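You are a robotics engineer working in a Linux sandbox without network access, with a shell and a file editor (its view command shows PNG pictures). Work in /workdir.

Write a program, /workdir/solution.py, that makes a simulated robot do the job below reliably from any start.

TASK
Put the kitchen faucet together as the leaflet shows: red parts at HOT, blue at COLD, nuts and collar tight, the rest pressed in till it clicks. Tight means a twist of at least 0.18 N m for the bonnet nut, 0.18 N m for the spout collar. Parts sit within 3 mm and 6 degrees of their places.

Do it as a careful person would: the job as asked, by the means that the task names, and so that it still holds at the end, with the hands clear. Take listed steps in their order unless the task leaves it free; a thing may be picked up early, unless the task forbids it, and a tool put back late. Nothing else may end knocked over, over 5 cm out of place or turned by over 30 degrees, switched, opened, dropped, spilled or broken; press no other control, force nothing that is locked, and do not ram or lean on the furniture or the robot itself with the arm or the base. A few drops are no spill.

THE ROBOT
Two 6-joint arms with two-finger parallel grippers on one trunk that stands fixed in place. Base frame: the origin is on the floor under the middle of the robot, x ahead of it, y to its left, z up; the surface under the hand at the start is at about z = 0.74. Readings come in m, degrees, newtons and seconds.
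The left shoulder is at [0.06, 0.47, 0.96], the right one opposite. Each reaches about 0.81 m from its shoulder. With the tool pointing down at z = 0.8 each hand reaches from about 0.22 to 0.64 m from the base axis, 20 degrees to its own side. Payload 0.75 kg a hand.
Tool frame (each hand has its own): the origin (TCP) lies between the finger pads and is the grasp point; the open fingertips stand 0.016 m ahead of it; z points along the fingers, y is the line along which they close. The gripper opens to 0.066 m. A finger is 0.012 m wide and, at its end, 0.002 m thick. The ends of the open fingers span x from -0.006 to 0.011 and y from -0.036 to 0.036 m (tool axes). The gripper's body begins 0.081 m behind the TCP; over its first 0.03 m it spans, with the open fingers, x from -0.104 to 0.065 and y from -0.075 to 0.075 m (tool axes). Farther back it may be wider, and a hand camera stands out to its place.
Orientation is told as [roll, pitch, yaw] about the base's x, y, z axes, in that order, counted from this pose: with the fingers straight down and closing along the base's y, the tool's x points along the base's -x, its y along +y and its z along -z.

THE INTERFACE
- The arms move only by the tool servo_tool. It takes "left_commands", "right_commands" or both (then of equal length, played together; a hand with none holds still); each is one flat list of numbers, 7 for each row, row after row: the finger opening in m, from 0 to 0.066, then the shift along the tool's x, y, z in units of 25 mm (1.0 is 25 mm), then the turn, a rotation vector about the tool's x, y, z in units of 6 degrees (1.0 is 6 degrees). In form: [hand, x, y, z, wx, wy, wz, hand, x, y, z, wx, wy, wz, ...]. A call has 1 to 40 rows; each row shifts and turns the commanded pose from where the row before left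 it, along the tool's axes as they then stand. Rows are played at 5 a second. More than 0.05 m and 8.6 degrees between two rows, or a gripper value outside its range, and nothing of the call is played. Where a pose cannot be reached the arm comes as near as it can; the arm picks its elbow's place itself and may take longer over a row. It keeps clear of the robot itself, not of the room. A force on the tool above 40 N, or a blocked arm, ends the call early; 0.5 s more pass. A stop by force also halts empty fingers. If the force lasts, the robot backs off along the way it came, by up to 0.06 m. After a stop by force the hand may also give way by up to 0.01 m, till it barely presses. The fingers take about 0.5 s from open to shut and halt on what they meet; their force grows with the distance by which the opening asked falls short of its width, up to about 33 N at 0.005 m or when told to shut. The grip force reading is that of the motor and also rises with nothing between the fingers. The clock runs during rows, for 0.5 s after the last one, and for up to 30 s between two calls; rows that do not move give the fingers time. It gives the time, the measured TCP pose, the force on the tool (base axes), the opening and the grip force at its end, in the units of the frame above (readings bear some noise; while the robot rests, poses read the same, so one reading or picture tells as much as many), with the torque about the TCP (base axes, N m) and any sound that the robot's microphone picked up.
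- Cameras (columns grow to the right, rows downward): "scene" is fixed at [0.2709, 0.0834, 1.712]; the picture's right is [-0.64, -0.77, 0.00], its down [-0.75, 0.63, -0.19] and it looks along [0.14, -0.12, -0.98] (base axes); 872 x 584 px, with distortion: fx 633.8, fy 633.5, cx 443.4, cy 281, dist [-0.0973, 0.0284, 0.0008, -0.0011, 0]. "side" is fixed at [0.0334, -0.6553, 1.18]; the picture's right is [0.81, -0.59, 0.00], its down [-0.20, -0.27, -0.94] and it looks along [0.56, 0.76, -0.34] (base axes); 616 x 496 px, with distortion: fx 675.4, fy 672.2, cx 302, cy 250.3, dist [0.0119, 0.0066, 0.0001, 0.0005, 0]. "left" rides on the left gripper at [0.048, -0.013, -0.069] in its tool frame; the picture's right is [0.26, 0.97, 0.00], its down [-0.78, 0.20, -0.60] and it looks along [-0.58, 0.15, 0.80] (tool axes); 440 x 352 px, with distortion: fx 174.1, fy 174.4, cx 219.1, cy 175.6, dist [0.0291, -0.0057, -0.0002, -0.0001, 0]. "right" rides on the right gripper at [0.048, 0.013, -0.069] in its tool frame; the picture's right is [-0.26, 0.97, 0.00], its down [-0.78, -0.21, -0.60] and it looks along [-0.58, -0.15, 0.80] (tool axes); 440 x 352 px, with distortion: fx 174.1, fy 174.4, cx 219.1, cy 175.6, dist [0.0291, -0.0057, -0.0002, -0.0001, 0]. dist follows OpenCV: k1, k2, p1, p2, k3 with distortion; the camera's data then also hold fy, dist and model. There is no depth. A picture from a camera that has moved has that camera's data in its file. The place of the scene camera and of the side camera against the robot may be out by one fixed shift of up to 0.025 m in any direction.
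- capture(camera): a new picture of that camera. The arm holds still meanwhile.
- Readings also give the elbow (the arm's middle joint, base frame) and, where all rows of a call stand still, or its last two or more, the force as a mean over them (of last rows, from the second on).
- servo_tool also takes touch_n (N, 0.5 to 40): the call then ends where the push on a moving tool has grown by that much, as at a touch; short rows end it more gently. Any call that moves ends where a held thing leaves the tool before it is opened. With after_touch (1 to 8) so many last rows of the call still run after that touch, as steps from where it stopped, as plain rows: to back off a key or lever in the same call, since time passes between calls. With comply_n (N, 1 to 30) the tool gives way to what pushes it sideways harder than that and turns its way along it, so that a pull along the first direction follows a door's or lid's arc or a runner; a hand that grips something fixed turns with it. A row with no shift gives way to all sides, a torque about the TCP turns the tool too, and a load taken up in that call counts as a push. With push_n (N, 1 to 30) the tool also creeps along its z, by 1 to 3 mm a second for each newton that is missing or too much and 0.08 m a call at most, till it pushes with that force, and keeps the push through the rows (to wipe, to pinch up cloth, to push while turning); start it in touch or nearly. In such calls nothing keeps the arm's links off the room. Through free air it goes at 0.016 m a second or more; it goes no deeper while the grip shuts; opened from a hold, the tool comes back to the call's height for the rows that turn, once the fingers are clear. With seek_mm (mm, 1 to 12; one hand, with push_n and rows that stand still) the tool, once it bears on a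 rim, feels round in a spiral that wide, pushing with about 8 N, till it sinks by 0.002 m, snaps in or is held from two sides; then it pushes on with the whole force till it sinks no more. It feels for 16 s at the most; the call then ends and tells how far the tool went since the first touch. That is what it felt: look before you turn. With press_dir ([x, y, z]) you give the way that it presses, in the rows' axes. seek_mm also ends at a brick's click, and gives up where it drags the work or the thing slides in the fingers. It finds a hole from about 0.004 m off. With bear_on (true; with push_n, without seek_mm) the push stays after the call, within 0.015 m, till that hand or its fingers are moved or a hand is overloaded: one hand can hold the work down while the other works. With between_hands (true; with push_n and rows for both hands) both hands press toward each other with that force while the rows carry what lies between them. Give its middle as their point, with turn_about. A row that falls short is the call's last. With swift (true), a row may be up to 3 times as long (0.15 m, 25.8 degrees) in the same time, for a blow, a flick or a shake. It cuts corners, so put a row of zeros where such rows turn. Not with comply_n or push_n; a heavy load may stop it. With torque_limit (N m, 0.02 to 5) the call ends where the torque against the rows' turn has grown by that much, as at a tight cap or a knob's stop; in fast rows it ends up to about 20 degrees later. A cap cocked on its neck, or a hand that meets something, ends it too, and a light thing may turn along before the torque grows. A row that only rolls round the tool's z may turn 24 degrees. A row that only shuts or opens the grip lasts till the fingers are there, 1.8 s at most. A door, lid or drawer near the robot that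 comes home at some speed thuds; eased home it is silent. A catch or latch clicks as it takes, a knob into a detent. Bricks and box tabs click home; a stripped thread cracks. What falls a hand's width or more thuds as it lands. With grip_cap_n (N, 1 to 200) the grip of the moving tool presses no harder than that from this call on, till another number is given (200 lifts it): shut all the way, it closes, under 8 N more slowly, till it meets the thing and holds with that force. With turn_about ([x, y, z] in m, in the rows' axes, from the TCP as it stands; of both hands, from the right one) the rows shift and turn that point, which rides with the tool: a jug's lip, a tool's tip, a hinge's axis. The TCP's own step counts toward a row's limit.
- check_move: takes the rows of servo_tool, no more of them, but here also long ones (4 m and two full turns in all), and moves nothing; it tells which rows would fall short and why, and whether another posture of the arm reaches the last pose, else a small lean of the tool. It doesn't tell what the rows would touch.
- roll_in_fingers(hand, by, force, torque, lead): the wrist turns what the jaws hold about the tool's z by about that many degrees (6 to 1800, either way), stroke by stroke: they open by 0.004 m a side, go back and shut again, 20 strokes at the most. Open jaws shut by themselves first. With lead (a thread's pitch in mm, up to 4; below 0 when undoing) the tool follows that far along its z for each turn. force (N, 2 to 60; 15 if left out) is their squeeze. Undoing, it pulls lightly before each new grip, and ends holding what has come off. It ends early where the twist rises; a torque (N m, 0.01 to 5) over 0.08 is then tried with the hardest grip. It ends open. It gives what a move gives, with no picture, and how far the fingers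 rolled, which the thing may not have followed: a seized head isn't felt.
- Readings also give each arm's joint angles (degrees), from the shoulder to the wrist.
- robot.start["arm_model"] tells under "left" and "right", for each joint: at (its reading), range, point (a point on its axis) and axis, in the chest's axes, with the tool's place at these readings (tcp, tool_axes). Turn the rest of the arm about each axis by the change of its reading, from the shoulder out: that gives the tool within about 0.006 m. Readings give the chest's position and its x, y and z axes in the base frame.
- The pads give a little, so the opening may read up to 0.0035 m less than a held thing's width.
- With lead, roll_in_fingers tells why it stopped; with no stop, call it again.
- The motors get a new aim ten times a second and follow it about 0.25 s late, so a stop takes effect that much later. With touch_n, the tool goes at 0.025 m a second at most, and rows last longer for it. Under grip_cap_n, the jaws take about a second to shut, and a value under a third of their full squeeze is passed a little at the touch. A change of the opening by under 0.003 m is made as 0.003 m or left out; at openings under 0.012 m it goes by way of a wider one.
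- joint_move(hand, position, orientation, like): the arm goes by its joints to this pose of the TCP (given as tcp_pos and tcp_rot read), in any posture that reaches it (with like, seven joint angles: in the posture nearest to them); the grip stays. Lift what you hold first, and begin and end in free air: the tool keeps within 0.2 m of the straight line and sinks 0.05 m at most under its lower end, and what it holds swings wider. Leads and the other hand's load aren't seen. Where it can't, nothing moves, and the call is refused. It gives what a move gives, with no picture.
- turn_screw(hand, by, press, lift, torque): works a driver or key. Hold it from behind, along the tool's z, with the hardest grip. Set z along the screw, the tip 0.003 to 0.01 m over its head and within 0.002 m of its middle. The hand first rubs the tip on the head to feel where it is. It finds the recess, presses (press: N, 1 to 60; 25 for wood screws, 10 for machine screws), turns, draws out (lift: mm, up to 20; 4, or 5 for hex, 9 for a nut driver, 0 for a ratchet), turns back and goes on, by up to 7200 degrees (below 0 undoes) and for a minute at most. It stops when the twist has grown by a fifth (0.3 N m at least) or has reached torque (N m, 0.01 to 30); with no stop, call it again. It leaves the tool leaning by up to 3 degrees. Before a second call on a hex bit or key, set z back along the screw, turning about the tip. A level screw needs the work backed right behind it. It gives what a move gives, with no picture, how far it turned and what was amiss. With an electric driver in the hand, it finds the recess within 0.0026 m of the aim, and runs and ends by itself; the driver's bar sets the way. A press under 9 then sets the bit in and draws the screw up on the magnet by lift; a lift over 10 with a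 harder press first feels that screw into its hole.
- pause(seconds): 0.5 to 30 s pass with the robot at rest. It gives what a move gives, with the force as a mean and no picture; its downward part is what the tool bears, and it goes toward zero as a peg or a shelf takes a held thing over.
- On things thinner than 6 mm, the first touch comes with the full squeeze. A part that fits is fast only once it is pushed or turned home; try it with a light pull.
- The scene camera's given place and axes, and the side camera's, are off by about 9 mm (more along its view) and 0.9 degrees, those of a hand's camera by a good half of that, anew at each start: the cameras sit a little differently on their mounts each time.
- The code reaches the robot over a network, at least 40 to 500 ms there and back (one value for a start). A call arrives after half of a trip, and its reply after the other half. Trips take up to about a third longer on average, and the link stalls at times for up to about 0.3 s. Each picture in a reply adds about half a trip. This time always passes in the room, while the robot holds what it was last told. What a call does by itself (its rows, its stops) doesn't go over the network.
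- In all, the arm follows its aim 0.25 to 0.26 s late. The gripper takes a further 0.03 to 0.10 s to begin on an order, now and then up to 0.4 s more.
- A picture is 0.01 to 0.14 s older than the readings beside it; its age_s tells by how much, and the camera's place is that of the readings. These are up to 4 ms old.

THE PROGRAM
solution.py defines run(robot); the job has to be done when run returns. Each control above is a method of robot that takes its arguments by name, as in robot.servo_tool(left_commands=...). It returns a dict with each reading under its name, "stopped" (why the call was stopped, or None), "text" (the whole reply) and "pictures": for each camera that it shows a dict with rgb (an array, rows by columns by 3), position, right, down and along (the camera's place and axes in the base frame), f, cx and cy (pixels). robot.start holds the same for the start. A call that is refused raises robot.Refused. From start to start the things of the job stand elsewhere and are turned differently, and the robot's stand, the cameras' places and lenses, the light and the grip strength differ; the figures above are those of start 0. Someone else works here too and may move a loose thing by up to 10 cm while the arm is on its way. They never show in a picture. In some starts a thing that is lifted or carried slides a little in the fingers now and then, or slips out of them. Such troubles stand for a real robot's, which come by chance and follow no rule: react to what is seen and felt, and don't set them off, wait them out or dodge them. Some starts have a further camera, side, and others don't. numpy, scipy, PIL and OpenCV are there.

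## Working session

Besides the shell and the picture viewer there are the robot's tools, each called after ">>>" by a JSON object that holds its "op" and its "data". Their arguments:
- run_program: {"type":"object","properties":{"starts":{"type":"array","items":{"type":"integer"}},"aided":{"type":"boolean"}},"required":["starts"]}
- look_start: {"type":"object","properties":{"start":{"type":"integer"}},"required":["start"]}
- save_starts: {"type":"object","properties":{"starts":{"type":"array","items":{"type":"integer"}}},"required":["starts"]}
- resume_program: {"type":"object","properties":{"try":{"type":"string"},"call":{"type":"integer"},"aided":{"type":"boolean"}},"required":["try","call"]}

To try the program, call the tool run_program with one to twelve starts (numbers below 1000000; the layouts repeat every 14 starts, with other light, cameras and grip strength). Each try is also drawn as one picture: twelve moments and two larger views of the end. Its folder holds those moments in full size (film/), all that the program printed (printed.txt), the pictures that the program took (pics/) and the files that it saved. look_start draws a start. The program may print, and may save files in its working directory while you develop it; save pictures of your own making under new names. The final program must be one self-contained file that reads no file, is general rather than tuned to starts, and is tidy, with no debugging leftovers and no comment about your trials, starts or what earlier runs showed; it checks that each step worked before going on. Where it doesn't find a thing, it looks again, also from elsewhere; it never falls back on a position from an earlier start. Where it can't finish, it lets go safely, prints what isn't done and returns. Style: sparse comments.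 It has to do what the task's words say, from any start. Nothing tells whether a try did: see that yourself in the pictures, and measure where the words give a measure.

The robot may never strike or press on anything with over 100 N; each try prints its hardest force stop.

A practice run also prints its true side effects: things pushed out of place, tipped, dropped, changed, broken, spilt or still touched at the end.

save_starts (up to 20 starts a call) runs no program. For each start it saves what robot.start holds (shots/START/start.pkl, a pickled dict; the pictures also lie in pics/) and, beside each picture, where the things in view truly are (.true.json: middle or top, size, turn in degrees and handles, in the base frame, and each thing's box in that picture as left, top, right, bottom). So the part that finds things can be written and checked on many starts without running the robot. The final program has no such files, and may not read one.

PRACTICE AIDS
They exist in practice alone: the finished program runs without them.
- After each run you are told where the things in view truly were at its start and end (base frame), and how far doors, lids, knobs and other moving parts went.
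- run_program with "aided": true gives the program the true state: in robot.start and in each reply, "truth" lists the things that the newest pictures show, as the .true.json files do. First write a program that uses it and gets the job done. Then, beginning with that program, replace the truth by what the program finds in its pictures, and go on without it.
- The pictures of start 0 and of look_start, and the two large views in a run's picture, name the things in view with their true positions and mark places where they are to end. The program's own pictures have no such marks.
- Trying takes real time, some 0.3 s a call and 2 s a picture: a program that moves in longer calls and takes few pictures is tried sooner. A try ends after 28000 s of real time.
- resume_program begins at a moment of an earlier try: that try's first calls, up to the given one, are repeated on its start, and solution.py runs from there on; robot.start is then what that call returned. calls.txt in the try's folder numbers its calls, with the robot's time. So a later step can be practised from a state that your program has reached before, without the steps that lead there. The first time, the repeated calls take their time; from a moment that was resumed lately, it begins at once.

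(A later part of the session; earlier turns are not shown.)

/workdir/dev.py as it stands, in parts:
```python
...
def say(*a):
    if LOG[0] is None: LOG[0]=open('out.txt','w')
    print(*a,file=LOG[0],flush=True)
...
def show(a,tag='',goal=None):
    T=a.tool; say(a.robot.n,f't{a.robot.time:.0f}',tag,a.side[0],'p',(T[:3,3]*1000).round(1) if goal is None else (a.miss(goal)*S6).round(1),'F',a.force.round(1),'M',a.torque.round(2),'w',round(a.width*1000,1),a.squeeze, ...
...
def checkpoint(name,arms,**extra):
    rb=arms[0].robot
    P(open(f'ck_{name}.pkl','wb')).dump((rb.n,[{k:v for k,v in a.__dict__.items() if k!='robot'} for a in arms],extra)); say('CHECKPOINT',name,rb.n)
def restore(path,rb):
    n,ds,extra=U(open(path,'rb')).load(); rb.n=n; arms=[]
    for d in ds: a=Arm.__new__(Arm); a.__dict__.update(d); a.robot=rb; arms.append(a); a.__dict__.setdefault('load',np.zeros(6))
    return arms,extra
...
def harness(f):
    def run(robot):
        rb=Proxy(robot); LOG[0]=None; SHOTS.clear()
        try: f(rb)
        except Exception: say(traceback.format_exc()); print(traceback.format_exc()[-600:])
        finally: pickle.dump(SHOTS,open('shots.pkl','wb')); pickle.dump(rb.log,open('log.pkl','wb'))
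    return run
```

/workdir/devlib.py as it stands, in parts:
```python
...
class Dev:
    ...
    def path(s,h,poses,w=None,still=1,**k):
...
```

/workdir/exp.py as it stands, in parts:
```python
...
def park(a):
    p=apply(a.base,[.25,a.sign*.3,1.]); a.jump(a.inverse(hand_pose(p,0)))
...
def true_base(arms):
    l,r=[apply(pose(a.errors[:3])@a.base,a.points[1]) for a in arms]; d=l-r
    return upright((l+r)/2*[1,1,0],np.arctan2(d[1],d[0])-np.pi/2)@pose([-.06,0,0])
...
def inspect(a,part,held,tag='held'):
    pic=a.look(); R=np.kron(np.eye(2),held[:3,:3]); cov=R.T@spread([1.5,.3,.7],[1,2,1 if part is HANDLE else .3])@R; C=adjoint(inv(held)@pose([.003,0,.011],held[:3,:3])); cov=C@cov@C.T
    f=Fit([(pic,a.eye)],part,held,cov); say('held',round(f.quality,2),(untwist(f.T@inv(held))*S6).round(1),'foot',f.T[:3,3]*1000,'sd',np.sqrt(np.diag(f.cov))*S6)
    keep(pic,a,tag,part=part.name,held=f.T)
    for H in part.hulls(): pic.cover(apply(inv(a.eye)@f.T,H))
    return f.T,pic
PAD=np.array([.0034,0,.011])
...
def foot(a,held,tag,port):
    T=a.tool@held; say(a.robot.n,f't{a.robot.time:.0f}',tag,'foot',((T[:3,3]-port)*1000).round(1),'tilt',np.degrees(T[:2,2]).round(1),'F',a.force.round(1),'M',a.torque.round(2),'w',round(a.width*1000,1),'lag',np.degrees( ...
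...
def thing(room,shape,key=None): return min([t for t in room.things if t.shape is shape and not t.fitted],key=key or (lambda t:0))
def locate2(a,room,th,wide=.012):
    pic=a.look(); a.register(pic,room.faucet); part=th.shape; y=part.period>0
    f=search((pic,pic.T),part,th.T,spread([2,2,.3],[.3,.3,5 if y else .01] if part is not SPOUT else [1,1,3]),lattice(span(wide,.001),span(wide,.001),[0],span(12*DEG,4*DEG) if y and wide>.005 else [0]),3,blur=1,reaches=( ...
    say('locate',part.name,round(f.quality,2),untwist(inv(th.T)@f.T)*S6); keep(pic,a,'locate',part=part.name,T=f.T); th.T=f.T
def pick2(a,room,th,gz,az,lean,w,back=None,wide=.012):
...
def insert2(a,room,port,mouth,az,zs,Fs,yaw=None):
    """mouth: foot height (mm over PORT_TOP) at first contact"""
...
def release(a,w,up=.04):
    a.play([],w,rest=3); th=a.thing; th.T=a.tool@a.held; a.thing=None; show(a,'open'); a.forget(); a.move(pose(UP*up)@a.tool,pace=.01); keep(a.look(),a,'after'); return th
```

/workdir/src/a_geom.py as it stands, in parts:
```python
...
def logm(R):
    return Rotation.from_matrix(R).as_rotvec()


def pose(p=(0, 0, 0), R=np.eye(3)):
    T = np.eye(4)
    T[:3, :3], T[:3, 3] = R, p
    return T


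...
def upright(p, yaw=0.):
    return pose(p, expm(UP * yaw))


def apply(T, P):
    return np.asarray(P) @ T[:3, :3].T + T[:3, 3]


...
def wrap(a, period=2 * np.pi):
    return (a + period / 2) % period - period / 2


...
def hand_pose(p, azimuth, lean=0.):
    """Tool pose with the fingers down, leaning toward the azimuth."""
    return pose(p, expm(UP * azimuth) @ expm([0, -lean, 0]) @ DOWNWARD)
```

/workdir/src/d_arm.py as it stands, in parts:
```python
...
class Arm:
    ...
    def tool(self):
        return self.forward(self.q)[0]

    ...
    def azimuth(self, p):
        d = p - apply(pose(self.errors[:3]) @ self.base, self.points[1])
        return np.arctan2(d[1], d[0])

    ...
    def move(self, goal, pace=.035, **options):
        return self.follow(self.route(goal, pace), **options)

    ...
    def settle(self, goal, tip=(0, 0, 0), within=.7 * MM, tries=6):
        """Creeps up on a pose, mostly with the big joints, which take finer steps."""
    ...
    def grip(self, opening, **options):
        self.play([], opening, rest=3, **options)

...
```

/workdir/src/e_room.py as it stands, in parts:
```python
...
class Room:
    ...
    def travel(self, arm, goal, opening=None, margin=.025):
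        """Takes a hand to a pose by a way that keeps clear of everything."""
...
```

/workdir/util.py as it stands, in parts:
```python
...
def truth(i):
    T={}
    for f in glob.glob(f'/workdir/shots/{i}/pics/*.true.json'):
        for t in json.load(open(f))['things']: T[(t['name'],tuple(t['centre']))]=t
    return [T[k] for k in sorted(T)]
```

```bash
cd /workdir; cat exp.py dev.py lib.py sh.py o.sh util.py solution.py
```

```text
from dev import *
def park(a):
    p=apply(a.base,[.25,a.sign*.3,1.]); a.jump(a.inverse(hand_pose(p,0)))
def setup(rb):
    arms=[Arm(rb,s) for s in('left','right')]
    for a in arms[::-1]: park(a)
    pic=Picture(rb.capture(camera='scene')['pictures']['scene']); c=adjoint(pose(SLAB*UP))
    f=search((pic,pic.T),faucet_body,pose([.5,0,0]),c@spread(10,[1,1,3])@c.T,lattice(span(.12,.005),span(.12,.005),[0],span(15*DEG,3*DEG)),blur=2)
    B=inv(upright(apply(f.T,SLAB*UP)*[1,1,0],logm(f.T[:3,:3])[2])); keep(pic,None,'scene',F=f.T)
    for a in arms:
        a.base=B; s=a.sign
        for i,(p,az,th) in enumerate([((-.11,.10,.99),-10,0),((-.07,.10,.95),-60,0),((-.07,.10,.95),-130,0),((-.07,.08,.94),30,0),((0,.10,.93),-40,10),((0,.08,.90),-70,20),((0,0,.92),-45,28),((-.09,0,.9),-30,10)]):
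            a.move(hand_pose(np.array(p)*[1,s,1],az*s*DEG,th*DEG))
            if i==0: say('fingers',a.find_fingers())
            pic=a.look(); T0=pic.T; ok=a.register(pic); say(a.side,i,ok,(untwist(inv(T0)@pic.T)*S6).round(1)); keep(pic,a,'cal')
        say(a.errors[:3]*1000,np.degrees(a.errors[3:9]),a.errors[9:]*S6)
        a.move(hand_pose([-.15,s*.1,1.0],-20*s*DEG)); park(a)
    return arms
def true_base(arms):
    l,r=[apply(pose(a.errors[:3])@a.base,a.points[1]) for a in arms]; d=l-r
    return upright((l+r)/2*[1,1,0],np.arctan2(d[1],d[0])-np.pi/2)@pose([-.06,0,0])
def where(arms,name,T=None):
    B=true_base(arms); T=T or arms[0].robot.start['truth']
    return sorted([(apply(B,t['centre']),t) for t in T if t['name']==name],key=lambda c:-c[0][1])
def locate(a,part,p,wide=.012,yaw=None):
    pic=a.look(); a.register(pic); T=upright(p,yaw or 0)
    f=search((pic,pic.T),part,T,spread([2,2,.3],[.3,.3,.01 if yaw is None else 5]),lattice(span(wide,.001),span(wide,.001),[0],[0] if yaw is None else span(12*DEG,4*DEG)),3,blur=1,reaches=(3,2,1.5,1.5))
    say('locate',part.name,round(f.quality,2),(f.T[:3,3]-p)*1000); keep(pic,a,'locate',part=part.name,T=f.T); return f.T
def inspect(a,part,held,tag='held'):
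    pic=a.look(); R=np.kron(np.eye(2),held[:3,:3]); cov=R.T@spread([1.5,.3,.7],[1,2,1 if part is HANDLE else .3])@R; C=adjoint(inv(held)@pose([.003,0,.011],held[:3,:3])); cov=C@cov@C.T
    f=Fit([(pic,a.eye)],part,held,cov); say('held',round(f.quality,2),(untwist(f.T@inv(held))*S6).round(1),'foot',f.T[:3,3]*1000,'sd',np.sqrt(np.diag(f.cov))*S6)
    keep(pic,a,tag,part=part.name,held=f.T)
    for H in part.hulls(): pic.cover(apply(inv(a.eye)@f.T,H))
    return f.T,pic
PAD=np.array([.0034,0,.011])
def pick(a,part,p,gz,az,lean,w,yaw=None):
    """gz: height of pad centre over foot"""
    G=lambda p:hand_pose(p+gz*UP,az,lean)@pose(-PAD)
    a.move(pose(UP*.09)@G(p),opening=w); a.move(pose(UP*(part.height-gz+.015))@G(p)); T=locate(a,part,p,yaw=yaw); g=G(T[:3,3])
    a.move(g,pace=.012); a.settle(g,PAD,1*MM); show(a,'at',g); T=locate(a,part,T[:3,3],.002,yaw=None if yaw is None else logm(T[:3,:3])[2]); a.grip(0); show(a,'grip',g)
    held=inv(a.tool)@T; held[1,3]=0
    a.move(pose(UP*.035)@a.tool,pace=.01); held,_=inspect(a,part,held); a.move(pose(UP*(.93-a.tool[2,3]))@a.tool)
    return held
def aimed(a,held,p,az):
    """tool pose that puts the part's foot upright at p with the tool's heading az"""
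    T=inv(held); y=T[:3,1]; return upright(p,az+np.pi/2-np.arctan2(y[1],y[0]))@T
def foot(a,held,tag,port):
    T=a.tool@held; say(a.robot.n,f't{a.robot.time:.0f}',tag,'foot',((T[:3,3]-port)*1000).round(1),'tilt',np.degrees(T[:2,2]).round(1),'F',a.force.round(1),'M',a.torque.round(2),'w',round(a.width*1000,1),'lag',np.degrees(a.q-a.aim).round(1),extras(a.reply) or '')
NAMES={'red valve cartridge':RED_CARTRIDGE,'blue valve cartridge':BLUE_CARTRIDGE,'red index button':RED_BUTTON,'blue index button':BLUE_BUTTON,'bonnet nut':NUT,'spout collar':COLLAR,'cross handle':HANDLE,'spout bushing':BUSHING,'spout board':SPOUT_BOARD,'cartridge board':CARTRIDGE_BOARD,'gooseneck spout':SPOUT}
def true_room(truth,B):
    room=Room()
    for t in truth:
        if t['name'] not in NAMES: continue
        sh=NAMES[t['name']]; T=B@upright([*t['centre'][:2],t['foot_top_z'][0]],(t['yaw']+90)*DEG)
        if sh is SPOUT: T=T@pose([.0565,0,0])
        room.things.append(Thing(sh,T))
    return room
def thing(room,shape,key=None): return min([t for t in room.things if t.shape is shape and not t.fitted],key=key or (lambda t:0))
def locate2(a,room,th,wide=.012):
    pic=a.look(); a.register(pic,room.faucet); part=th.shape; y=part.period>0
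    f=search((pic,pic.T),part,th.T,spread([2,2,.3],[.3,.3,5 if y else .01] if part is not SPOUT else [1,1,3]),lattice(span(wide,.001),span(wide,.001),[0],span(12*DEG,4*DEG) if y and wide>.005 else [0]),3,blur=1,reaches=(3,2,1.5,1.5))
    say('locate',part.name,round(f.quality,2),untwist(inv(th.T)@f.T)*S6); keep(pic,a,'locate',part=part.name,T=f.T); th.T=f.T
def pick2(a,room,th,gz,az,lean,w,back=None,wide=.012):
    part=th.shape; G=lambda:hand_pose(apply(th.T,gz*UP),az() if callable(az) else az,lean)@pose(-PAD)
    off=(lambda d:G()@pose([0,0,-d])) if back else (lambda d:pose(UP*d)@G())
    room.travel(a,off(back or part.height-gz+.025),w); locate2(a,room,th,wide)
    a.move(off(.012 if not back else .02),pace=.012); locate2(a,room,th,.002); g=G()
    a.move(g,pace=.006); a.settle(g,PAD,.8*MM,4); show(a,'at',g); locate2(a,room,th,.001); a.grip(0); show(a,'grip',g)
    held=inv(a.tool)@th.T; held[1,3]-=apply(held,gz*UP)[1]
    for dz in ([.035] if part is not SPOUT else [.02,.02,.02]): a.move(pose(UP*dz)@a.tool,pace=.006); show(a,'lift')
    a.held,_=inspect(a,part,held); a.thing=th
def insert2(a,room,port,mouth,az,zs,Fs,yaw=None):
    """mouth: foot height (mm over PORT_TOP) at first contact"""
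    th=a.thing; part=th.shape; P=port+UP*PORT_TOP
    A=lambda z:aimed(a,a.held,P+UP*z*MM,az) if yaw is None else upright(P+UP*z*MM,yaw)@inv(a.held)
    room.travel(a,A(mouth+18))
    for z in(mouth+3,):
        a.held,pic=inspect(a,part,a.held); say(a.register(pic,room.faucet),untwist(a.fix)*S6); keep(pic,a,'hover',held=a.held); tip=a.held[:3,3]
        a.move(A(z),pace=.005); say(a.settle(A(z),tip,.6*MM,4)); foot(a,a.held,'hover',P)
    a.held,pic=inspect(a,part,a.held); say(a.register(pic,room.faucet),untwist(a.fix)*S6); keep(pic,a,'hover',held=a.held); tip=a.held[:3,3]; a.settle(A(z),tip,.6*MM,3); foot(a,a.held,'hover',P)
    for z in zs:
        a.move(A(z),pace=.004,load=np.zeros(3)); foot(a,a.held,f'z{z}',P); zz=((a.tool@a.held)[2,3]-PORT_TOP)/MM
        if zz>z+2.5: break
    for F in Fs:
        zz=((a.tool@a.held)[2,3]-PORT_TOP)/MM
        a.move(A(zz),load=-UP*F,tip=tip,rest=2); foot(a,a.held,f'F{F}',P)
    h,_=inspect(a,part,a.held); return A
def release(a,w,up=.04):
    a.play([],w,rest=3); th=a.thing; th.T=a.tool@a.held; a.thing=None; show(a,'open'); a.forget(); a.move(pose(UP*up)@a.tool,pace=.01); keep(a.look(),a,'after'); return th
from lib import *
import os,traceback
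class Proxy:
    def __init__(s,robot): s._r=robot; s.start=robot.start; s.Refused=robot.Refused; s.n=0; s.log=[]; s.truth=robot.start.get('truth'); s.time=0
    def __getattr__(s,name):
        def f(**k):
            s.n+=1
            r=getattr(s._r,name)(**k)
            if r.get('truth'): s.truth=r['truth']
            s.time=r.get('time',s.time)
            s.log.append((s.n,name,k,{a:b for a,b in r.items() if a not in('pictures',)}))
            return r
        return f
LOG=[None]
def say(*a):
    if LOG[0] is None: LOG[0]=open('out.txt','w')
    print(*a,file=LOG[0],flush=True)
def extras(r): return {k:str(v)[:110] for k,v in r.items() if not k.startswith(('left_','right_','chest','text','truth','pictures','time','stops so','stopped in')) and 'joints allow' not in k and v is not None}
def show(a,tag='',goal=None):
    T=a.tool; say(a.robot.n,f't{a.robot.time:.0f}',tag,a.side[0],'p',(T[:3,3]*1000).round(1) if goal is None else (a.miss(goal)*S6).round(1),'F',a.force.round(1),'M',a.torque.round(2),'w',round(a.width*1000,1),a.squeeze,'lag',np.degrees(a.q-a.aim).round(1),extras(a.reply) or '')
SHAPES={k:v for k,v in globals().items() if isinstance(v,(Part,Board))}
class P(pickle.Pickler):
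    def persistent_id(s,o): return next((k for k,v in SHAPES.items() if v is o),None)
class U(pickle.Unpickler):
    def persistent_load(s,k): return SHAPES[k]
def checkpoint(name,arms,**extra):
    rb=arms[0].robot
    P(open(f'ck_{name}.pkl','wb')).dump((rb.n,[{k:v for k,v in a.__dict__.items() if k!='robot'} for a in arms],extra)); say('CHECKPOINT',name,rb.n)
def restore(path,rb):
    n,ds,extra=U(open(path,'rb')).load(); rb.n=n; arms=[]
    for d in ds: a=Arm.__new__(Arm); a.__dict__.update(d); a.robot=rb; arms.append(a); a.__dict__.setdefault('load',np.zeros(6))
    return arms,extra
SHOTS=[]
def keep(pic,a,tag,**k): SHOTS.append(dict(tag=tag,side=a.side if a else None,pic=slim(pic),tool=a.tool if a else None,eye=a.eye if a else None,w=a.width if a else None,truth=a.robot.truth if a else None,**k))
def slim(pic): d=dict(pic.__dict__); d['rgb']=d['rgb'].astype(np.float16); d['free']=d['free'].copy(); return d
def fat(d): p=Picture.__new__(Picture); p.__dict__.update(d); p.rgb=p.rgb.astype(np.float32); return p
def shots(run):
    S=pickle.load(open(f'/workdir/runs/{run}/shots.pkl','rb'))
    for s in S: s['pic']=fat(s['pic'])
    return S
def harness(f):
    def run(robot):
        rb=Proxy(robot); LOG[0]=None; SHOTS.clear()
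        try: f(rb)
        except Exception: say(traceback.format_exc()); print(traceback.format_exc()[-600:])
        finally: pickle.dump(SHOTS,open('shots.pkl','wb')); pickle.dump(rb.log,open('log.pkl','wb'))
    return run
import glob as _g
for _f in sorted(_g.glob('/workdir/src/*.py')): exec(compile(open(_f).read(),_f,'exec'))
import pickle,sys,time
from mont import mont
np.set_printoptions(precision=2,suppress=True,linewidth=190)
S6=np.r_[[1000]*3,[1/DEG]*3]
def overlay(pic,L,s=2,gamma=.7,crop=None,mask=True):
    """L: list of (T model->camera, model, colour)"""
    im=cv2.resize((255*(np.clip(pic.rgb[...,::-1],0,255)/255.)**gamma).astype(np.uint8),None,fx=s,fy=s,interpolation=cv2.INTER_CUBIC)
    if mask:
        cs=cv2.findContours(cv2.resize(1-pic.free,None,fx=s,fy=s,interpolation=cv2.INTER_NEAREST),cv2.RETR_LIST,cv2.CHAIN_APPROX_SIMPLE)[0]; cv2.drawContours(im,cs,-1,(255,128,0),1)
    for T,model,col in L:
        E=model(inv(T)[:3,3]); u,n,ok=pic.project(T,E)
        for p in u[ok]: cv2.circle(im,tuple(np.round(((p+.5)*s-.5)*16).astype(int).tolist()),12,col,-1,cv2.LINE_AA,4)
    if crop is not None: im=im[crop[1]*s:crop[3]*s,crop[0]*s:crop[2]*s]
    return im
from exp import *
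def view(s,k=3,half=65,mask=False,dots=True):
    pic=s['pic']; part={v.name:v for v in SHAPES.values()}.get(s.get('part')); L=[]; X=apply(inv(s['eye']),[.01,0,.025])
    if part and 'held' in s: L=[(inv(s['eye'])@s['held'],part,(0,255,0))]
    elif part and 'T' in s: L=[(inv(pic.T)@s['T'],part,(0,255,0))]
    if L: X=apply(L[0][0],UP*min(part.height*.6,.06))
    c=np.clip(pic.pixels(X).astype(int),half,[440-half,352-half]); im=overlay(pic,L if dots else [],k,.65,(c[0]-half,c[1]-half,c[0]+half,c[1]+half),mask=mask).copy(); cv2.putText(im,s['tag'],(3,14),0,.5,(0,255,255),1); return im
if __name__=='__main__':
    S=shots(sys.argv[1]); idx=eval(sys.argv[2]) if len(sys.argv)>2 else range(len(S)); print([(i,s['tag']) for i,s in enumerate(S)][:60] if len(sys.argv)<4 else '')
    mont([view(S[i],*eval(sys.argv[3]) if len(sys.argv)>3 else ()) for i in idx],cols=5)
d=$(ls -d runs/* | tail -1); [ -n "$2" ] && d=runs/$2; echo $d; sed 's/  */ /g; s/\[ /[/g; s/ \]/]/g' $d/out.txt | tail -n +${1:-1} | cut -c1-${W:-260}
import numpy as np, cv2, json, pickle, glob
from scipy.spatial.transform import Rotation as Rot
def camR(p): 
    R=np.array([p['right'],p['down'],p['along']],float).T
    u,s,v=np.linalg.svd(R); return u@v
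def Kof(p): return np.array([[p['f'],0,p['cx']],[0,p['fy'],p['cy']],[0,0,1.]])
def back(p,uv,z):
    n=cv2.undistortPoints(np.array(uv,float).reshape(-1,1,2),Kof(p),np.array(p['dist'],float)).reshape(-1,2)
    d=np.c_[n,np.ones(len(n))]@camR(p).T; o=np.array(p['position'])
    return o+d*((z-o[2])/d[:,2])[:,None]
def proj(p,X):
    Y=(np.array(X,float).reshape(-1,3)-p['position'])@camR(p)
    return cv2.projectPoints(Y,np.zeros(3),np.zeros(3),Kof(p),np.array(p['dist'],float))[0].reshape(-1,2)
def start(i): return pickle.load(open(f'/workdir/shots/{i}/start.pkl','rb'))
def truth(i):
    T={}
    for f in glob.glob(f'/workdir/shots/{i}/pics/*.true.json'):
        for t in json.load(open(f))['things']: T[(t['name'],tuple(t['centre']))]=t
    return [T[k] for k in sorted(T)]
import sys; sys.path.insert(0,'/workdir')
from exp import *
def main(rb):
    arms,e=restore('/workdir/runs/007_start0/ck_cal.pkl',rb); L,R=arms; a=R
    a.move(hand_pose([-.1,-.1,1.0],45*DEG,25*DEG)); a.move(hand_pose([0,0,.91],45*DEG,30*DEG)); D=[]
    for j in(1,2,4,0):
        for st in [.2]*10+[-.2]*20+[.2]*10:
            a.play([a.aim+np.eye(6)[j]*st*DEG],rest=1); D.append((j,a.aim,a.q,a.force,a.torque,a.reply['right_joint angles']))
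    pickle.dump(D,open('steps.pkl','wb'))
run=harness(main)
```

```bash
cd /workdir; ls runs runs/013_start0; sh o.sh 1 013_start0 | tail -60; python -c "
import util
for t in util.truth(0): print({k:v for k,v in t.items() if k!='box'})"
```

```text
runs:
002_start0
003_start0
003_start1
003_start3
004_start0
005_start1
005_start19
005_start23
006_start0
007_start0
008_start0
009_start0
010_start0
011_start0
012_start0
013_start0
014_start0

runs/013_start0:
calls.txt
ck_bushing.pkl
ck_bushing2.pkl
ck_handle.pkl
ck_handle2.pkl
film
film.png
log.pkl
out.txt
pics
printed.txt
shots.pkl
solution.py
runs/013_start0
locate cross handle 0.59 [-2.42 5.76 -0.03 -0.03 -0.01 -1.03]
locate cross handle 0.5 [0.51 0.47 0.05 -0.02 -0.03 1.89]
205 t353 at l p [3.9 -0.5 3.1 -0.6 -0.5 -0.2] F [-9.4 8.4 -1.9] M [-0.05 -0.11 0.05] w 40.1 0.1 lag [1. 2.3 0.2 0.3 1.1 1.6] 
locate cross handle 0.66 [-0.6 -0.14 0.05 0. -0.01 2.08]
207 t354 grip l p [-3.3 -1.9 1.9 -0.2 -0.2 -0.8] F [-4.4 3.9 -0.] M [-0.04 -0.04 0.01] w 25.2 32.8 lag [0.4 2.3 -0.1 0.3 0.7 1.6] 
208 t357 lift l p [-90.8 14.6 785.7] F [2.5 -6.6 -18.1] M [-0.17 0.08 -0.07] w 25.2 33.0 lag [0.4 4.9 0.6 0.4 0.3 1.6] 
held 0.61 [-1.6 0.4 -0.6 0.2 0.3 0.3] foot [7.61 0.28 38.32] sd [0.6 0.55 0.44 0.89 0.88 0.6]
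CHECKPOINT handle 209
held 0.3 [-0.4 0. 0. 0. 0.6 -0.2] foot [7.59 0.28 38.28] sd [0.68 0.52 0.42 1.09 1.26 0.67]
True [-0.11 0.2 -0.2 0.01 0.01 0.01]
False
216 t367 hover foot [-0.9 2.2 34.4] tilt [-0.1 -0.3] F [-2.5 5.2 5.9] M [0.01 -0.24 0.01] w 21.1 lag [-0.9 0.2 0.2 -0.1 -0.1 1.5] 
held 0.28 [-0.5 0. -0.2 0.1 -0.1 -0.1] foot [7. 0.26 38.08] sd [0.7 0.58 0.52 1.12 1.17 0.6]
True [-0.06 0.33 -0.11 0.01 0.01 0.04]
218 t368 hover foot [-0.1 0.3 34.8] tilt [-0. 0.] F [-3.4 4.5 4.3] M [0.22 0.04 -0.07] w 21.1 lag [-1. 0.3 0.7 0.1 0.2 1.3] 
219 t370 z28 foot [0.4 -0.3 34.6] tilt [-0.3 0.2] F [-0.9 1. 10.4] M [0.09 0.12 -0.05] w 21.1 lag [-0.6 0.1 -0.2 0.3 0.4 1.1] 
220 t371 F4 foot [-0.4 0.2 34.5] tilt [-0. 0.] F [1. -0. 7.9] M [-0.12 -0.06 0.09] w 21.1 lag [-0.6 -0.1 0.1 0.4 -0.6 1.3] 
221 t373 F8 foot [-2.1 1.6 33.9] tilt [0.4 -0.3] F [0.2 0.4 12.4] M [-0.08 -0.06 0.11] w 21.1 lag [-0.5 -0.6 -0.3 0.5 -0.2 1.3] 
222 t374 F12 foot [-2.1 1.7 33.8] tilt [0.4 -0.3] F [0.6 0.4 17.6] M [-0.14 -0.08 -0.09] w 21.1 lag [-0.5 -1.1 -0.7 0.5 -0.4 1.] 
223 t376 F17 foot [-2.6 2. 33.5] tilt [0.4 -0.4] F [-0.7 1.4 21.2] M [-0.25 -0.22 -0.04] w 21.1 lag [-0.5 -1.8 -1. 0.6 -0.7 1.] 
224 t377 F22 foot [-2.5 2. 33.4] tilt [0.4 -0.4] F [-0.1 1.2 27.1] M [-0.13 -0.09 -0.01] w 21.1 lag [-0.4 -2.5 -1.5 0.7 -0.9 0.9] 
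225 t378 F27 foot [-2.4 2.3 33.1] tilt [0.5 -0.4] F [0.3 0.4 30.5] M [-0.23 -0.23 0.03] w 21.1 lag [-0.5 -3.1 -2. 0.8 -1.1 0.9] 
226 t379 F33 foot [-3.5 3.3 34.] tilt [0.5 -0.9] F [-11.7 9.5 -2.2] M [-0.07 -0.08 0.04] w 21.1 lag [-0.4 1.3 0.5 0.2 -0.1 1.3] {'stopped': 'stopped in row 3 (left hand): the force on the tool passed its limit at 40 N (the readings are from after the '}
227 t381 F0 foot [0.5 0. 30.8] tilt [-0. -0.] F [-8.1 6.5 0.2] M [0.15 0.07 0.09] w 21.1 lag [-0.3 0.8 1.1 0. -0.5 1.6] 
held 0.29 [-0.5 -0. -0. 0. -1. 0.1] foot [5.88 0.27 38.18] sd [0.7 0.56 0.5 1.1 1.17 0.54]
229 t382 open l p [0.8 100.9 904.6] F [-7. 5.4 -0.1] M [0.06 0.11 0.07] w 40.1 0.0 lag [-0.3 0.8 1.1 0. -0.7 1.6] 
CHECKPOINT handle2 231
locate spout bushing 0.49 [1.87 6.23 0.06 -0. 0.01 0.]
locate spout bushing 0.47 [0.25 -0.01 -0.02 0.02 -0.01 -0.]
242 t400 at r p [-0.8 -0.6 -0.6 -0.1 0.4 -0.2] F [4.5 5.5 4.8] M [-0.13 0.02 -0.02] w 41.5 0.1 lag [0.3 0.3 -0.3 -0.5 -0.1 0.1] 
locate spout bushing 0.4 [0.07 -0.74 -0.04 0.02 0.01 0.]
244 t401 grip r p [-0.3 1. -0.8 0.1 0.2 -0.1] F [1.9 2.6 4.5] M [-0.03 -0.16 -0.09] w 25.2 32.8 lag [0.2 0.2 -0.2 -0.3 0.1 -0.1] 
245 t404 lift r p [-92.3 -249.4 838.1] F [0.5 0.8 -6.9] M [0.12 -0.06 0.06] w 25.2 32.9 lag [0.3 1.4 0.9 -0.3 -0.1 0.8] 
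held 0.53 [-0.8 -0.1 0.3 -0.1 1.8 0.] foot [20.39 0. 33.52] sd [0.61 0.46 0.29 0.61 0.58 0.54]
CHECKPOINT bushing 246
held 0.53 [-0.1 -0. 0.2 -0.1 0.1 0.] foot [20.32 0.04 33.74] sd [0.65 0.44 0.26 0.6 0.61 0.54]
True [0.44 -0.78 -0.15 -0.04 -0.03 -0.03]
False
253 t416 hover foot [0.7 -0.5 3.] tilt [-0.3 0.3] F [10.3 11.1 -2.6] M [-0.16 0.11 0.03] w 25.2 lag [0. 2. 0.6 -0.4 -0.1 0.] 
held 0.49 [-0. -0. 0.1 -0. -0.1 0.] foot [20.2 -0. 33.89] sd [0.65 0.44 0.26 0.6 0.61 0.55]
True [0.47 0.29 -0.09 0.01 -0.04 -0.01]
257 t419 hover foot [-0.9 -1.6 1.4] tilt [-0.1 0.5] F [-2. -2.5 -4.4] M [0.09 -0.1 0.02] w 25.2 lag [0. 2. 1.1 -0.4 0.2 0.1] 
258 t421 z-3 foot [-0.1 0.4 -3.2] tilt [0.2 -0.1] F [-8.2 -7.3 1.7] M [-0.07 0.05 -0.05] w 25.2 lag [0.1 0.7 1. -0.3 0.2 0.5] 
259 t422 z-8 foot [0.1 0.5 -7.2] tilt [0.3 -0.] F [0.9 0.1 4.3] M [-0.14 0.1 -0.03] w 25.2 lag [-0. 0.7 0.1 0.1 0.5 -0.2] 
260 t423 z-14 foot [0. 0.6 -12.1] tilt [0.2 0.1] F [1.7 1.7 3.2] M [-0.14 0.12 0.03] w 25.2 lag [-0.2 0.6 -0. -0.3 0.7 0.2] 
261 t425 z-18 foot [0.1 0.7 -15.4] tilt [0.3 0.1] F [1. 1.5 3.8] M [-0.16 0.15 -0.09] w 25.2 lag [-0.1 0.6 -0.1 -0. 0.9 0.2] 
262 t426 F4 foot [-0.5 -0.7 -18.6] tilt [0.3 0.4] F [1.5 0.5 3.] M [0.24 -0.21 0.06] w 25.2 lag [-0.3 0.3 -0.1 -0.2 -0.5 -0.2] 
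263 t427 F8 foot [-0.4 -0.6 -20.3] tilt [0.5 0.3] F [3.4 2.5 8.6] M [0.05 -0.07 0.01] w 25.2 lag [-0.3 -0.3 -0.7 -0.1 -1. -0.2] 
264 t429 F15 foot [-0.4 -0.7 -20.2] tilt [0.4 0.3] F [6.2 5.1 15.4] M [0.16 -0.11 -0.04] w 25.2 lag [-0.3 -1.5 -1.6 -0.4 -2. 0.1] 
265 t430 F22 foot [-0.5 -1. -20.2] tilt [0.5 0.3] F [6.1 5.4 17.9] M [0.32 -0.32 -0.19] w 25.2 lag [-0.4 -2.6 -2.3 0.1 -3.1 -0.2] 
266 t432 F0 foot [0.3 0.4 -20.6] tilt [0.1 0.1] F [2.4 1.5 3.] M [-0.15 0.12 0.03] w 25.2 lag [-0.2 0.8 0.1 -0.6 0.2 0.2] 
held 0.64 [-0.4 -0. 0.4 0.1 0.4 -0.] foot [19.99 -0.09 34.16] sd [0.61 0.4 0.25 0.6 0.61 0.55]
268 t434 open r p [-3.6 -1.8 853.3] F [0.1 -0.1 2.5] M [0.01 -0.06 0.] w 42.2 0.0 lag [-0.2 0.8 0.2 -0.1 0.1 0.2] 
CHECKPOINT bushing2 270
{'name': 'blue index button', 'centre': [0.562, 0.268, 0.76], 'size': [0.019, 0.019, 0.015], 'yaw': -62.0, 'tilt': 0, 'foot_top_z': [0.753, 0.768]}
{'name': 'blue valve cartridge', 'centre': [0.478, 0.223, 0.772], 'size': [0.025, 0.025, 0.056], 'yaw': -62.0, 'tilt': 0, 'foot_top_z': [0.744, 0.8]}
{'name': 'bonnet nut', 'centre': [0.29, 0.197, 0.749], 'size': [0.038, 0.038, 0.018], 'yaw': -89.0, 'tilt': 0, 'foot_top_z': [0.74, 0.758]}
{'name': 'bonnet nut', 'centre': [0.347, 0.052, 0.749], 'size': [0.038, 0.038, 0.018], 'yaw': -88.0, 'tilt': 0, 'foot_top_z': [0.74, 0.758]}
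{'name': 'cartridge board', 'centre': [0.493, 0.232, 0.749], 'size': [0.08, 0.205, 0.018], 'yaw': -62.0, 'tilt': 0, 'foot_top_z': [0.74, 0.758]}
{'name': 'cross handle', 'centre': [0.362, -0.123, 0.756], 'size': [0.058, 0.058, 0.032], 'yaw': -56.0, 'tilt': 0, 'foot_top_z': [0.74, 0.772]}
{'name': 'cross handle', 'centre': [0.415, 0.003, 0.756], 'size': [0.058, 0.058, 0.032], 'yaw': -98.0, 'tilt': 0, 'foot_top_z': [0.74, 0.772]}
{'name': 'gooseneck spout', 'centre': [0.518, -0.215, 0.852], 'size': [0.022, 0.134, 0.217], 'yaw': -91.0, 'tilt': 1, 'foot_top_z': [0.742, 0.961]}
{'name': 'red index button', 'centre': [0.522, 0.247, 0.76], 'size': [0.019, 0.019, 0.015], 'yaw': -62.0, 'tilt': 0, 'foot_top_z': [0.753, 0.768]}
{'name': 'red valve cartridge', 'centre': [0.429, 0.197, 0.772], 'size': [0.025, 0.025, 0.056], 'yaw': -62.0, 'tilt': 0, 'foot_top_z': [0.744, 0.8]}
{'name': 'spout board', 'centre': [0.499, -0.232, 0.762], 'size': [0.072, 0.19, 0.044], 'yaw': -91.0, 'tilt': 0, 'foot_top_z': [0.74, 0.784]}
{'name': 'spout bushing', 'centre': [0.423, -0.247, 0.778], 'size': [0.027, 0.026, 0.029], 'yaw': -91.0, 'tilt': 0, 'foot_top_z': [0.764, 0.793]}
{'name': 'spout collar', 'centre': [0.289, -0.029, 0.752], 'size': [0.041, 0.041, 0.025], 'yaw': -75.0, 'tilt': 0, 'foot_top_z': [0.74, 0.765]}
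```

View /workdir/start0/pics/000_scene.png

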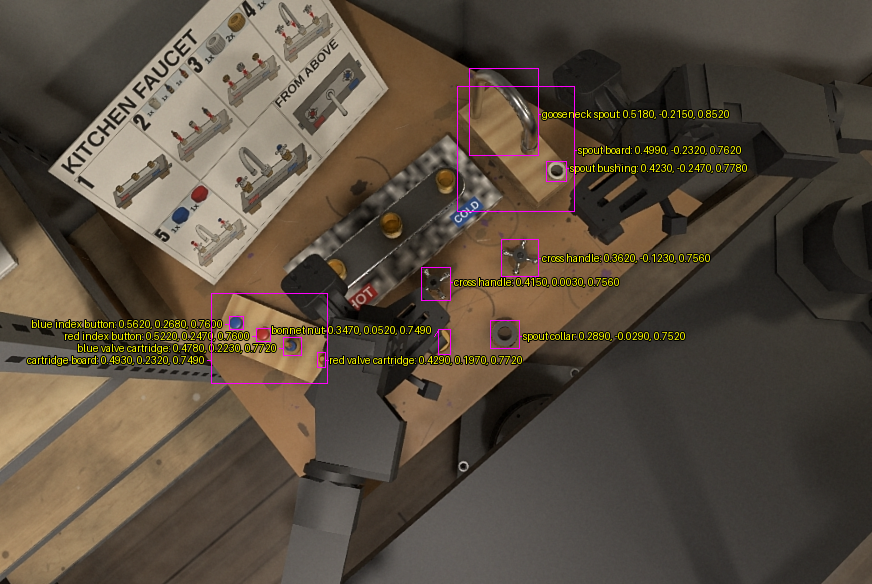

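```bash
cd /workdir; cat runs/013_start0/solution.py; cat runs/009_start0/solution.py; cat runs/010_start0/solution.py | head -40
```

```text
import sys; sys.path.insert(0,'/workdir')
from exp import *
def main(rb):
    arms,e=restore('/workdir/runs/009_start0/ck_tight.pkl',rb); L,R=arms; a=L
    for x in arms: x.thing=None
    import util; room=true_room(util.truth(0),true_base(arms))
    for sh,z in((RED_CARTRIDGE,-25),(NUT,-10)): t=thing(room,sh,lambda t:-t.p[1]); t.T=pose(HOT+UP*(PORT_TOP+z*MM)); t.fitted=True
    a.grip(.052); a.move(pose(UP*.06)@a.tool)
    th=thing(room,HANDLE,lambda t:-t.p[1]); yaw=lambda:logm(th.T[:3,:3])[2]
    pick2(a,room,th,.0305,lambda:-53*DEG+wrap(yaw()+45*DEG+53*DEG,np.pi/2),10*DEG,.04)
    checkpoint('handle',arms,room=room)
    y=logm((a.tool@a.held)[:3,:3])[2]
    insert2(a,room,HOT,31,None,(28,24,20,16,12,8,5),(4,8,12,17,22,27,33,0),yaw=y-wrap(y,np.pi/2))
    t=release(a,.04); t.fitted=True; checkpoint('handle2',arms,room=room)
    room.travel(a,hand_pose([-.2,.2,1.],0)); park(a); a=R
    th=thing(room,BUSHING); pick2(a,room,th,.0275,-20*DEG,35*DEG,.042,back=.04)
    checkpoint('bushing',arms,room=room)
    insert2(a,room,MIDDLE,0,a.azimuth(MIDDLE),(-3,-8,-14,-18,-21),(4,8,15,22,0))
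    t=release(a,.042); t.fitted=True; checkpoint('bushing2',arms,room=room)
run=harness(main)
import sys; sys.path.insert(0,'/workdir')
from exp import *
def main(rb):
    arms,e=restore('/workdir/runs/008_start0/ck_nut2.pkl',rb); L,R=arms; a=L; held=e['held']; tip=held[:3,3]
    port=HOT+UP*PORT_TOP; az0=a.azimuth(port); z=-8.5*MM
    yaw=lambda:np.degrees(np.arctan2(*a.tool[:2,1]*[-1,1])-az0)
    stop=False
    for k in range(8):
        a.grip(.052); a.move(aimed(a,held,port+UP*z,az0+60*DEG)); a.grip(0); h2,pic=inspect(a,NUT,held); foot(a,h2,'regrip',port)
        for da in(30,0,-30,-60):
            ok=a.move(aimed(a,held,port+UP*z,az0+da*DEG),load=-UP*2,tip=tip,torque_limit=.25); foot(a,held,f'k{k} {da} {yaw():.1f}',port)
            if not ok: stop=True; break
            z-=.2*MM
        if stop: break
    checkpoint('tight',arms,held=held,z=z)
    if yaw()<0: a.grip(.052); a.move(aimed(a,held,port+UP*z,az0+60*DEG)); a.grip(0)
    y0=yaw()
    for da in(0,1,2,3,4,6,8,10,13,16,20,25,30,40,50):
        g=aimed(a,held,port+UP*z,az0+(y0-da)*DEG); q=a.inverse(g); ok=a.play([q-a.sag],rest=3); foot(a,held,f'{da} {y0-yaw():.1f}',port)
    keep(a.look(),a,'end'); a.grip(.052); a.move(pose(UP*.06)@a.tool); keep(a.look(),a,'end')
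run=harness(main)
import sys; sys.path.insert(0,'/workdir')
from exp import *
def main(rb):
    arms,e=restore('/workdir/runs/007_start0/ck_cal.pkl',rb); L,R=arms; a=R
    cap=lambda c:Picture(rb.capture(camera=c)['pictures'][c])
    keep(cap('side'),a,'side0'); keep(cap('scene'),a,'scene0')
    for az in(0,-35,-125):
        a.move(hand_pose([-.19,-.12,.87],az*DEG)); a.register(a.look()); keep(cap('side'),a,'side'); keep(cap('scene'),a,'scene')
    a.move(hand_pose([-.19,-.12,.87],55*DEG),opening=.02);  a.register(a.look()); keep(cap('side'),a,'side'); keep(cap('scene'),a,'scene')
    for p,az,lean in[((-.17,-.15,.90),0,20),((-.17,-.24,.86),0,40),((-.15,-.30,.86),30,40),((-.15,-.33,.90),50,40),((-.05,-.36,.90),60,45),((-.0,-.34,.92),80,50),((-.12,-.34,1.0),40,20),((-.06,-.24,1.02),10,10),((-.12,-.1,1.02),-40,0),((-.12,-.08,.92),-40,20)]:
        a.move(hand_pose(p,az*DEG,lean*DEG),opening=OPEN); pic=a.look(); ok=a.register(pic); say(p,ok,(untwist(a.fix)*S6).round(1)); keep(pic,a,'spout')
run=harness(main)
```

```bash
cd /workdir; cat > solution.py <<'EOF'
import sys; sys.path.insert(0,'/workdir')
from exp import *
def tr(rb,arms,*names):
    B=true_base(arms)
    for t in rb.truth:
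        if t['name'] in names: say('   truth',t['name'],(apply(B,t['centre'])*1000).round(1),'foot',round((t['foot_top_z'][0]-PORT_TOP)*1000,1),'yaw',t['yaw'],'tilt',t['tilt'])
def main(rb):
    arms,e=restore('/workdir/runs/013_start0/ck_bushing2.pkl',rb); L,R=arms; room=e['room']
    room.travel(R,hand_pose([-.2,-.2,1.],0)); park(R); a=L
    th=[t for t in room.things if t.shape is HANDLE and t.fitted][0]; y=logm(th.T[:3,:3])[2]; th.T=upright(HOT+UP*(PORT_TOP+.017),y); th.fitted=False
    yaw=lambda:logm(th.T[:3,:3])[2]; az=lambda:-45*DEG+wrap(yaw()+45*DEG+45*DEG,np.pi/2)
    G=lambda:hand_pose(apply(th.T,.0305*UP),az(),10*DEG)@pose(-PAD)
    room.travel(a,pose(UP*.03)@G(),.04); locate2(a,room,th,.002); tr(rb,arms,'cross handle')
    g=G(); a.move(g,pace=.006); a.settle(g,PAD,.8*MM,4); show(a,'at',g); a.grip(0); show(a,'grip',g)
    a.held=inv(a.tool)@th.T; a.thing=th; tip=a.held[:3,3]; P=HOT+UP*PORT_TOP
    checkpoint('hgrip',arms,room=room)
    for F in (3,6,9,12,15,18,21,24,27,30,0):
        T=a.tool@a.held; zz=T[2,3]
        a.move(upright(HOT+UP*zz,yaw())@inv(a.held),load=-UP*F,tip=tip,rest=2); foot(a,a.held,f'F{F}',P)
    inspect(a,HANDLE,a.held); tr(rb,arms,'cross handle')
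    t=release(a,.04); t.fitted=True; tr(rb,arms,'cross handle'); checkpoint('hpress',arms,room=room)
    hz=(t.T[2,3]-PORT_TOP)/MM+32
    th=thing(room,RED_BUTTON); pick2(a,room,th,.0125,-30*DEG,10*DEG,.032)
    checkpoint('button',arms,room=room)
    insert2(a,room,HOT,hz,a.azimuth(HOT),(hz-3,hz-6,hz-9),(4,8,12,16,20,25,30,0))
    t=release(a,.032); t.fitted=True; tr(rb,arms,'cross handle','red index button'); checkpoint('button2',arms,room=room)
run=harness(main)
EOF
echo
```

```text
(no output)
```

>>> {"op": "resume_program", "data": {"try": "013_start0", "call": 270, "aided": true}}

```text
start 0: the program ran to its end; ended at 508 s after 53 calls; force stops 1, the hardest at 40 N; side effects: none; picture: runs/015_start0/film.png
truly, at the start (base frame, m): red valve cartridge middle [0.429, 0.197, 0.772], turned -62.0 degrees; blue valve cartridge middle [0.478, 0.223, 0.772], turned -62.0 degrees; spout bushing middle [0.423, -0.247, 0.778], turned -91.0 degrees; bonnet nut middle [0.29, 0.197, 0.749], turned -89.0 degrees; bonnet nut middle [0.347, 0.052, 0.749], turned -88.0 degrees; cross handle middle [0.415, 0.003, 0.756], turned -98.0 degrees; cross handle middle [0.362, -0.123, 0.756], turned -56.0 degrees; red index button middle [0.522, 0.247, 0.76], turned -62.0 degrees; blue index button middle [0.562, 0.268, 0.76], turned -62.0 degrees; spout collar middle [0.289, -0.029, 0.752], turned -75.0 degrees; gooseneck spout middle [0.518, -0.215, 0.852], turned -91.0 degrees; cartridge board middle [0.493, 0.232, 0.749], turned -62.0 degrees; spout board middle [0.499, -0.232, 0.762], turned -91.0 degrees
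truly, at the end (base frame, m): blue valve cartridge middle [0.477, 0.224, 0.772], turned -62.0 degrees; spout bushing middle [0.51, 0.0, 0.829], turned -26.0 degrees; bonnet nut middle [0.51, 0.102, 0.834], turned -37.0 degrees; bonnet nut middle [0.347, 0.052, 0.749], turned -88.0 degrees; cross handle middle [0.51, 0.102, 0.866], turned -90.0 degrees; cross handle middle [0.362, -0.123, 0.756], turned -56.0 degrees; red index button middle [0.51, 0.102, 0.885], turned -72.0 degrees; blue index button middle [0.561, 0.269, 0.76], turned -62.0 degrees; spout collar middle [0.289, -0.029, 0.752], turned -75.0 degrees; gooseneck spout middle [0.516, -0.215, 0.852], turned -91.0 degrees; cartridge board middle [0.492, 0.233, 0.749], turned -62.0 degrees; faucet leaflet middle [0.769, 0.073, 0.873], turned -80.0 degrees; spout board middle [0.497, -0.234, 0.762], turned -90.0 degrees; wall plate middle [0.803, 0.438, 0.951], turned -90.0 degrees; wall plate middle [0.803, 0.438, 0.957], turned -89.0 degrees
```

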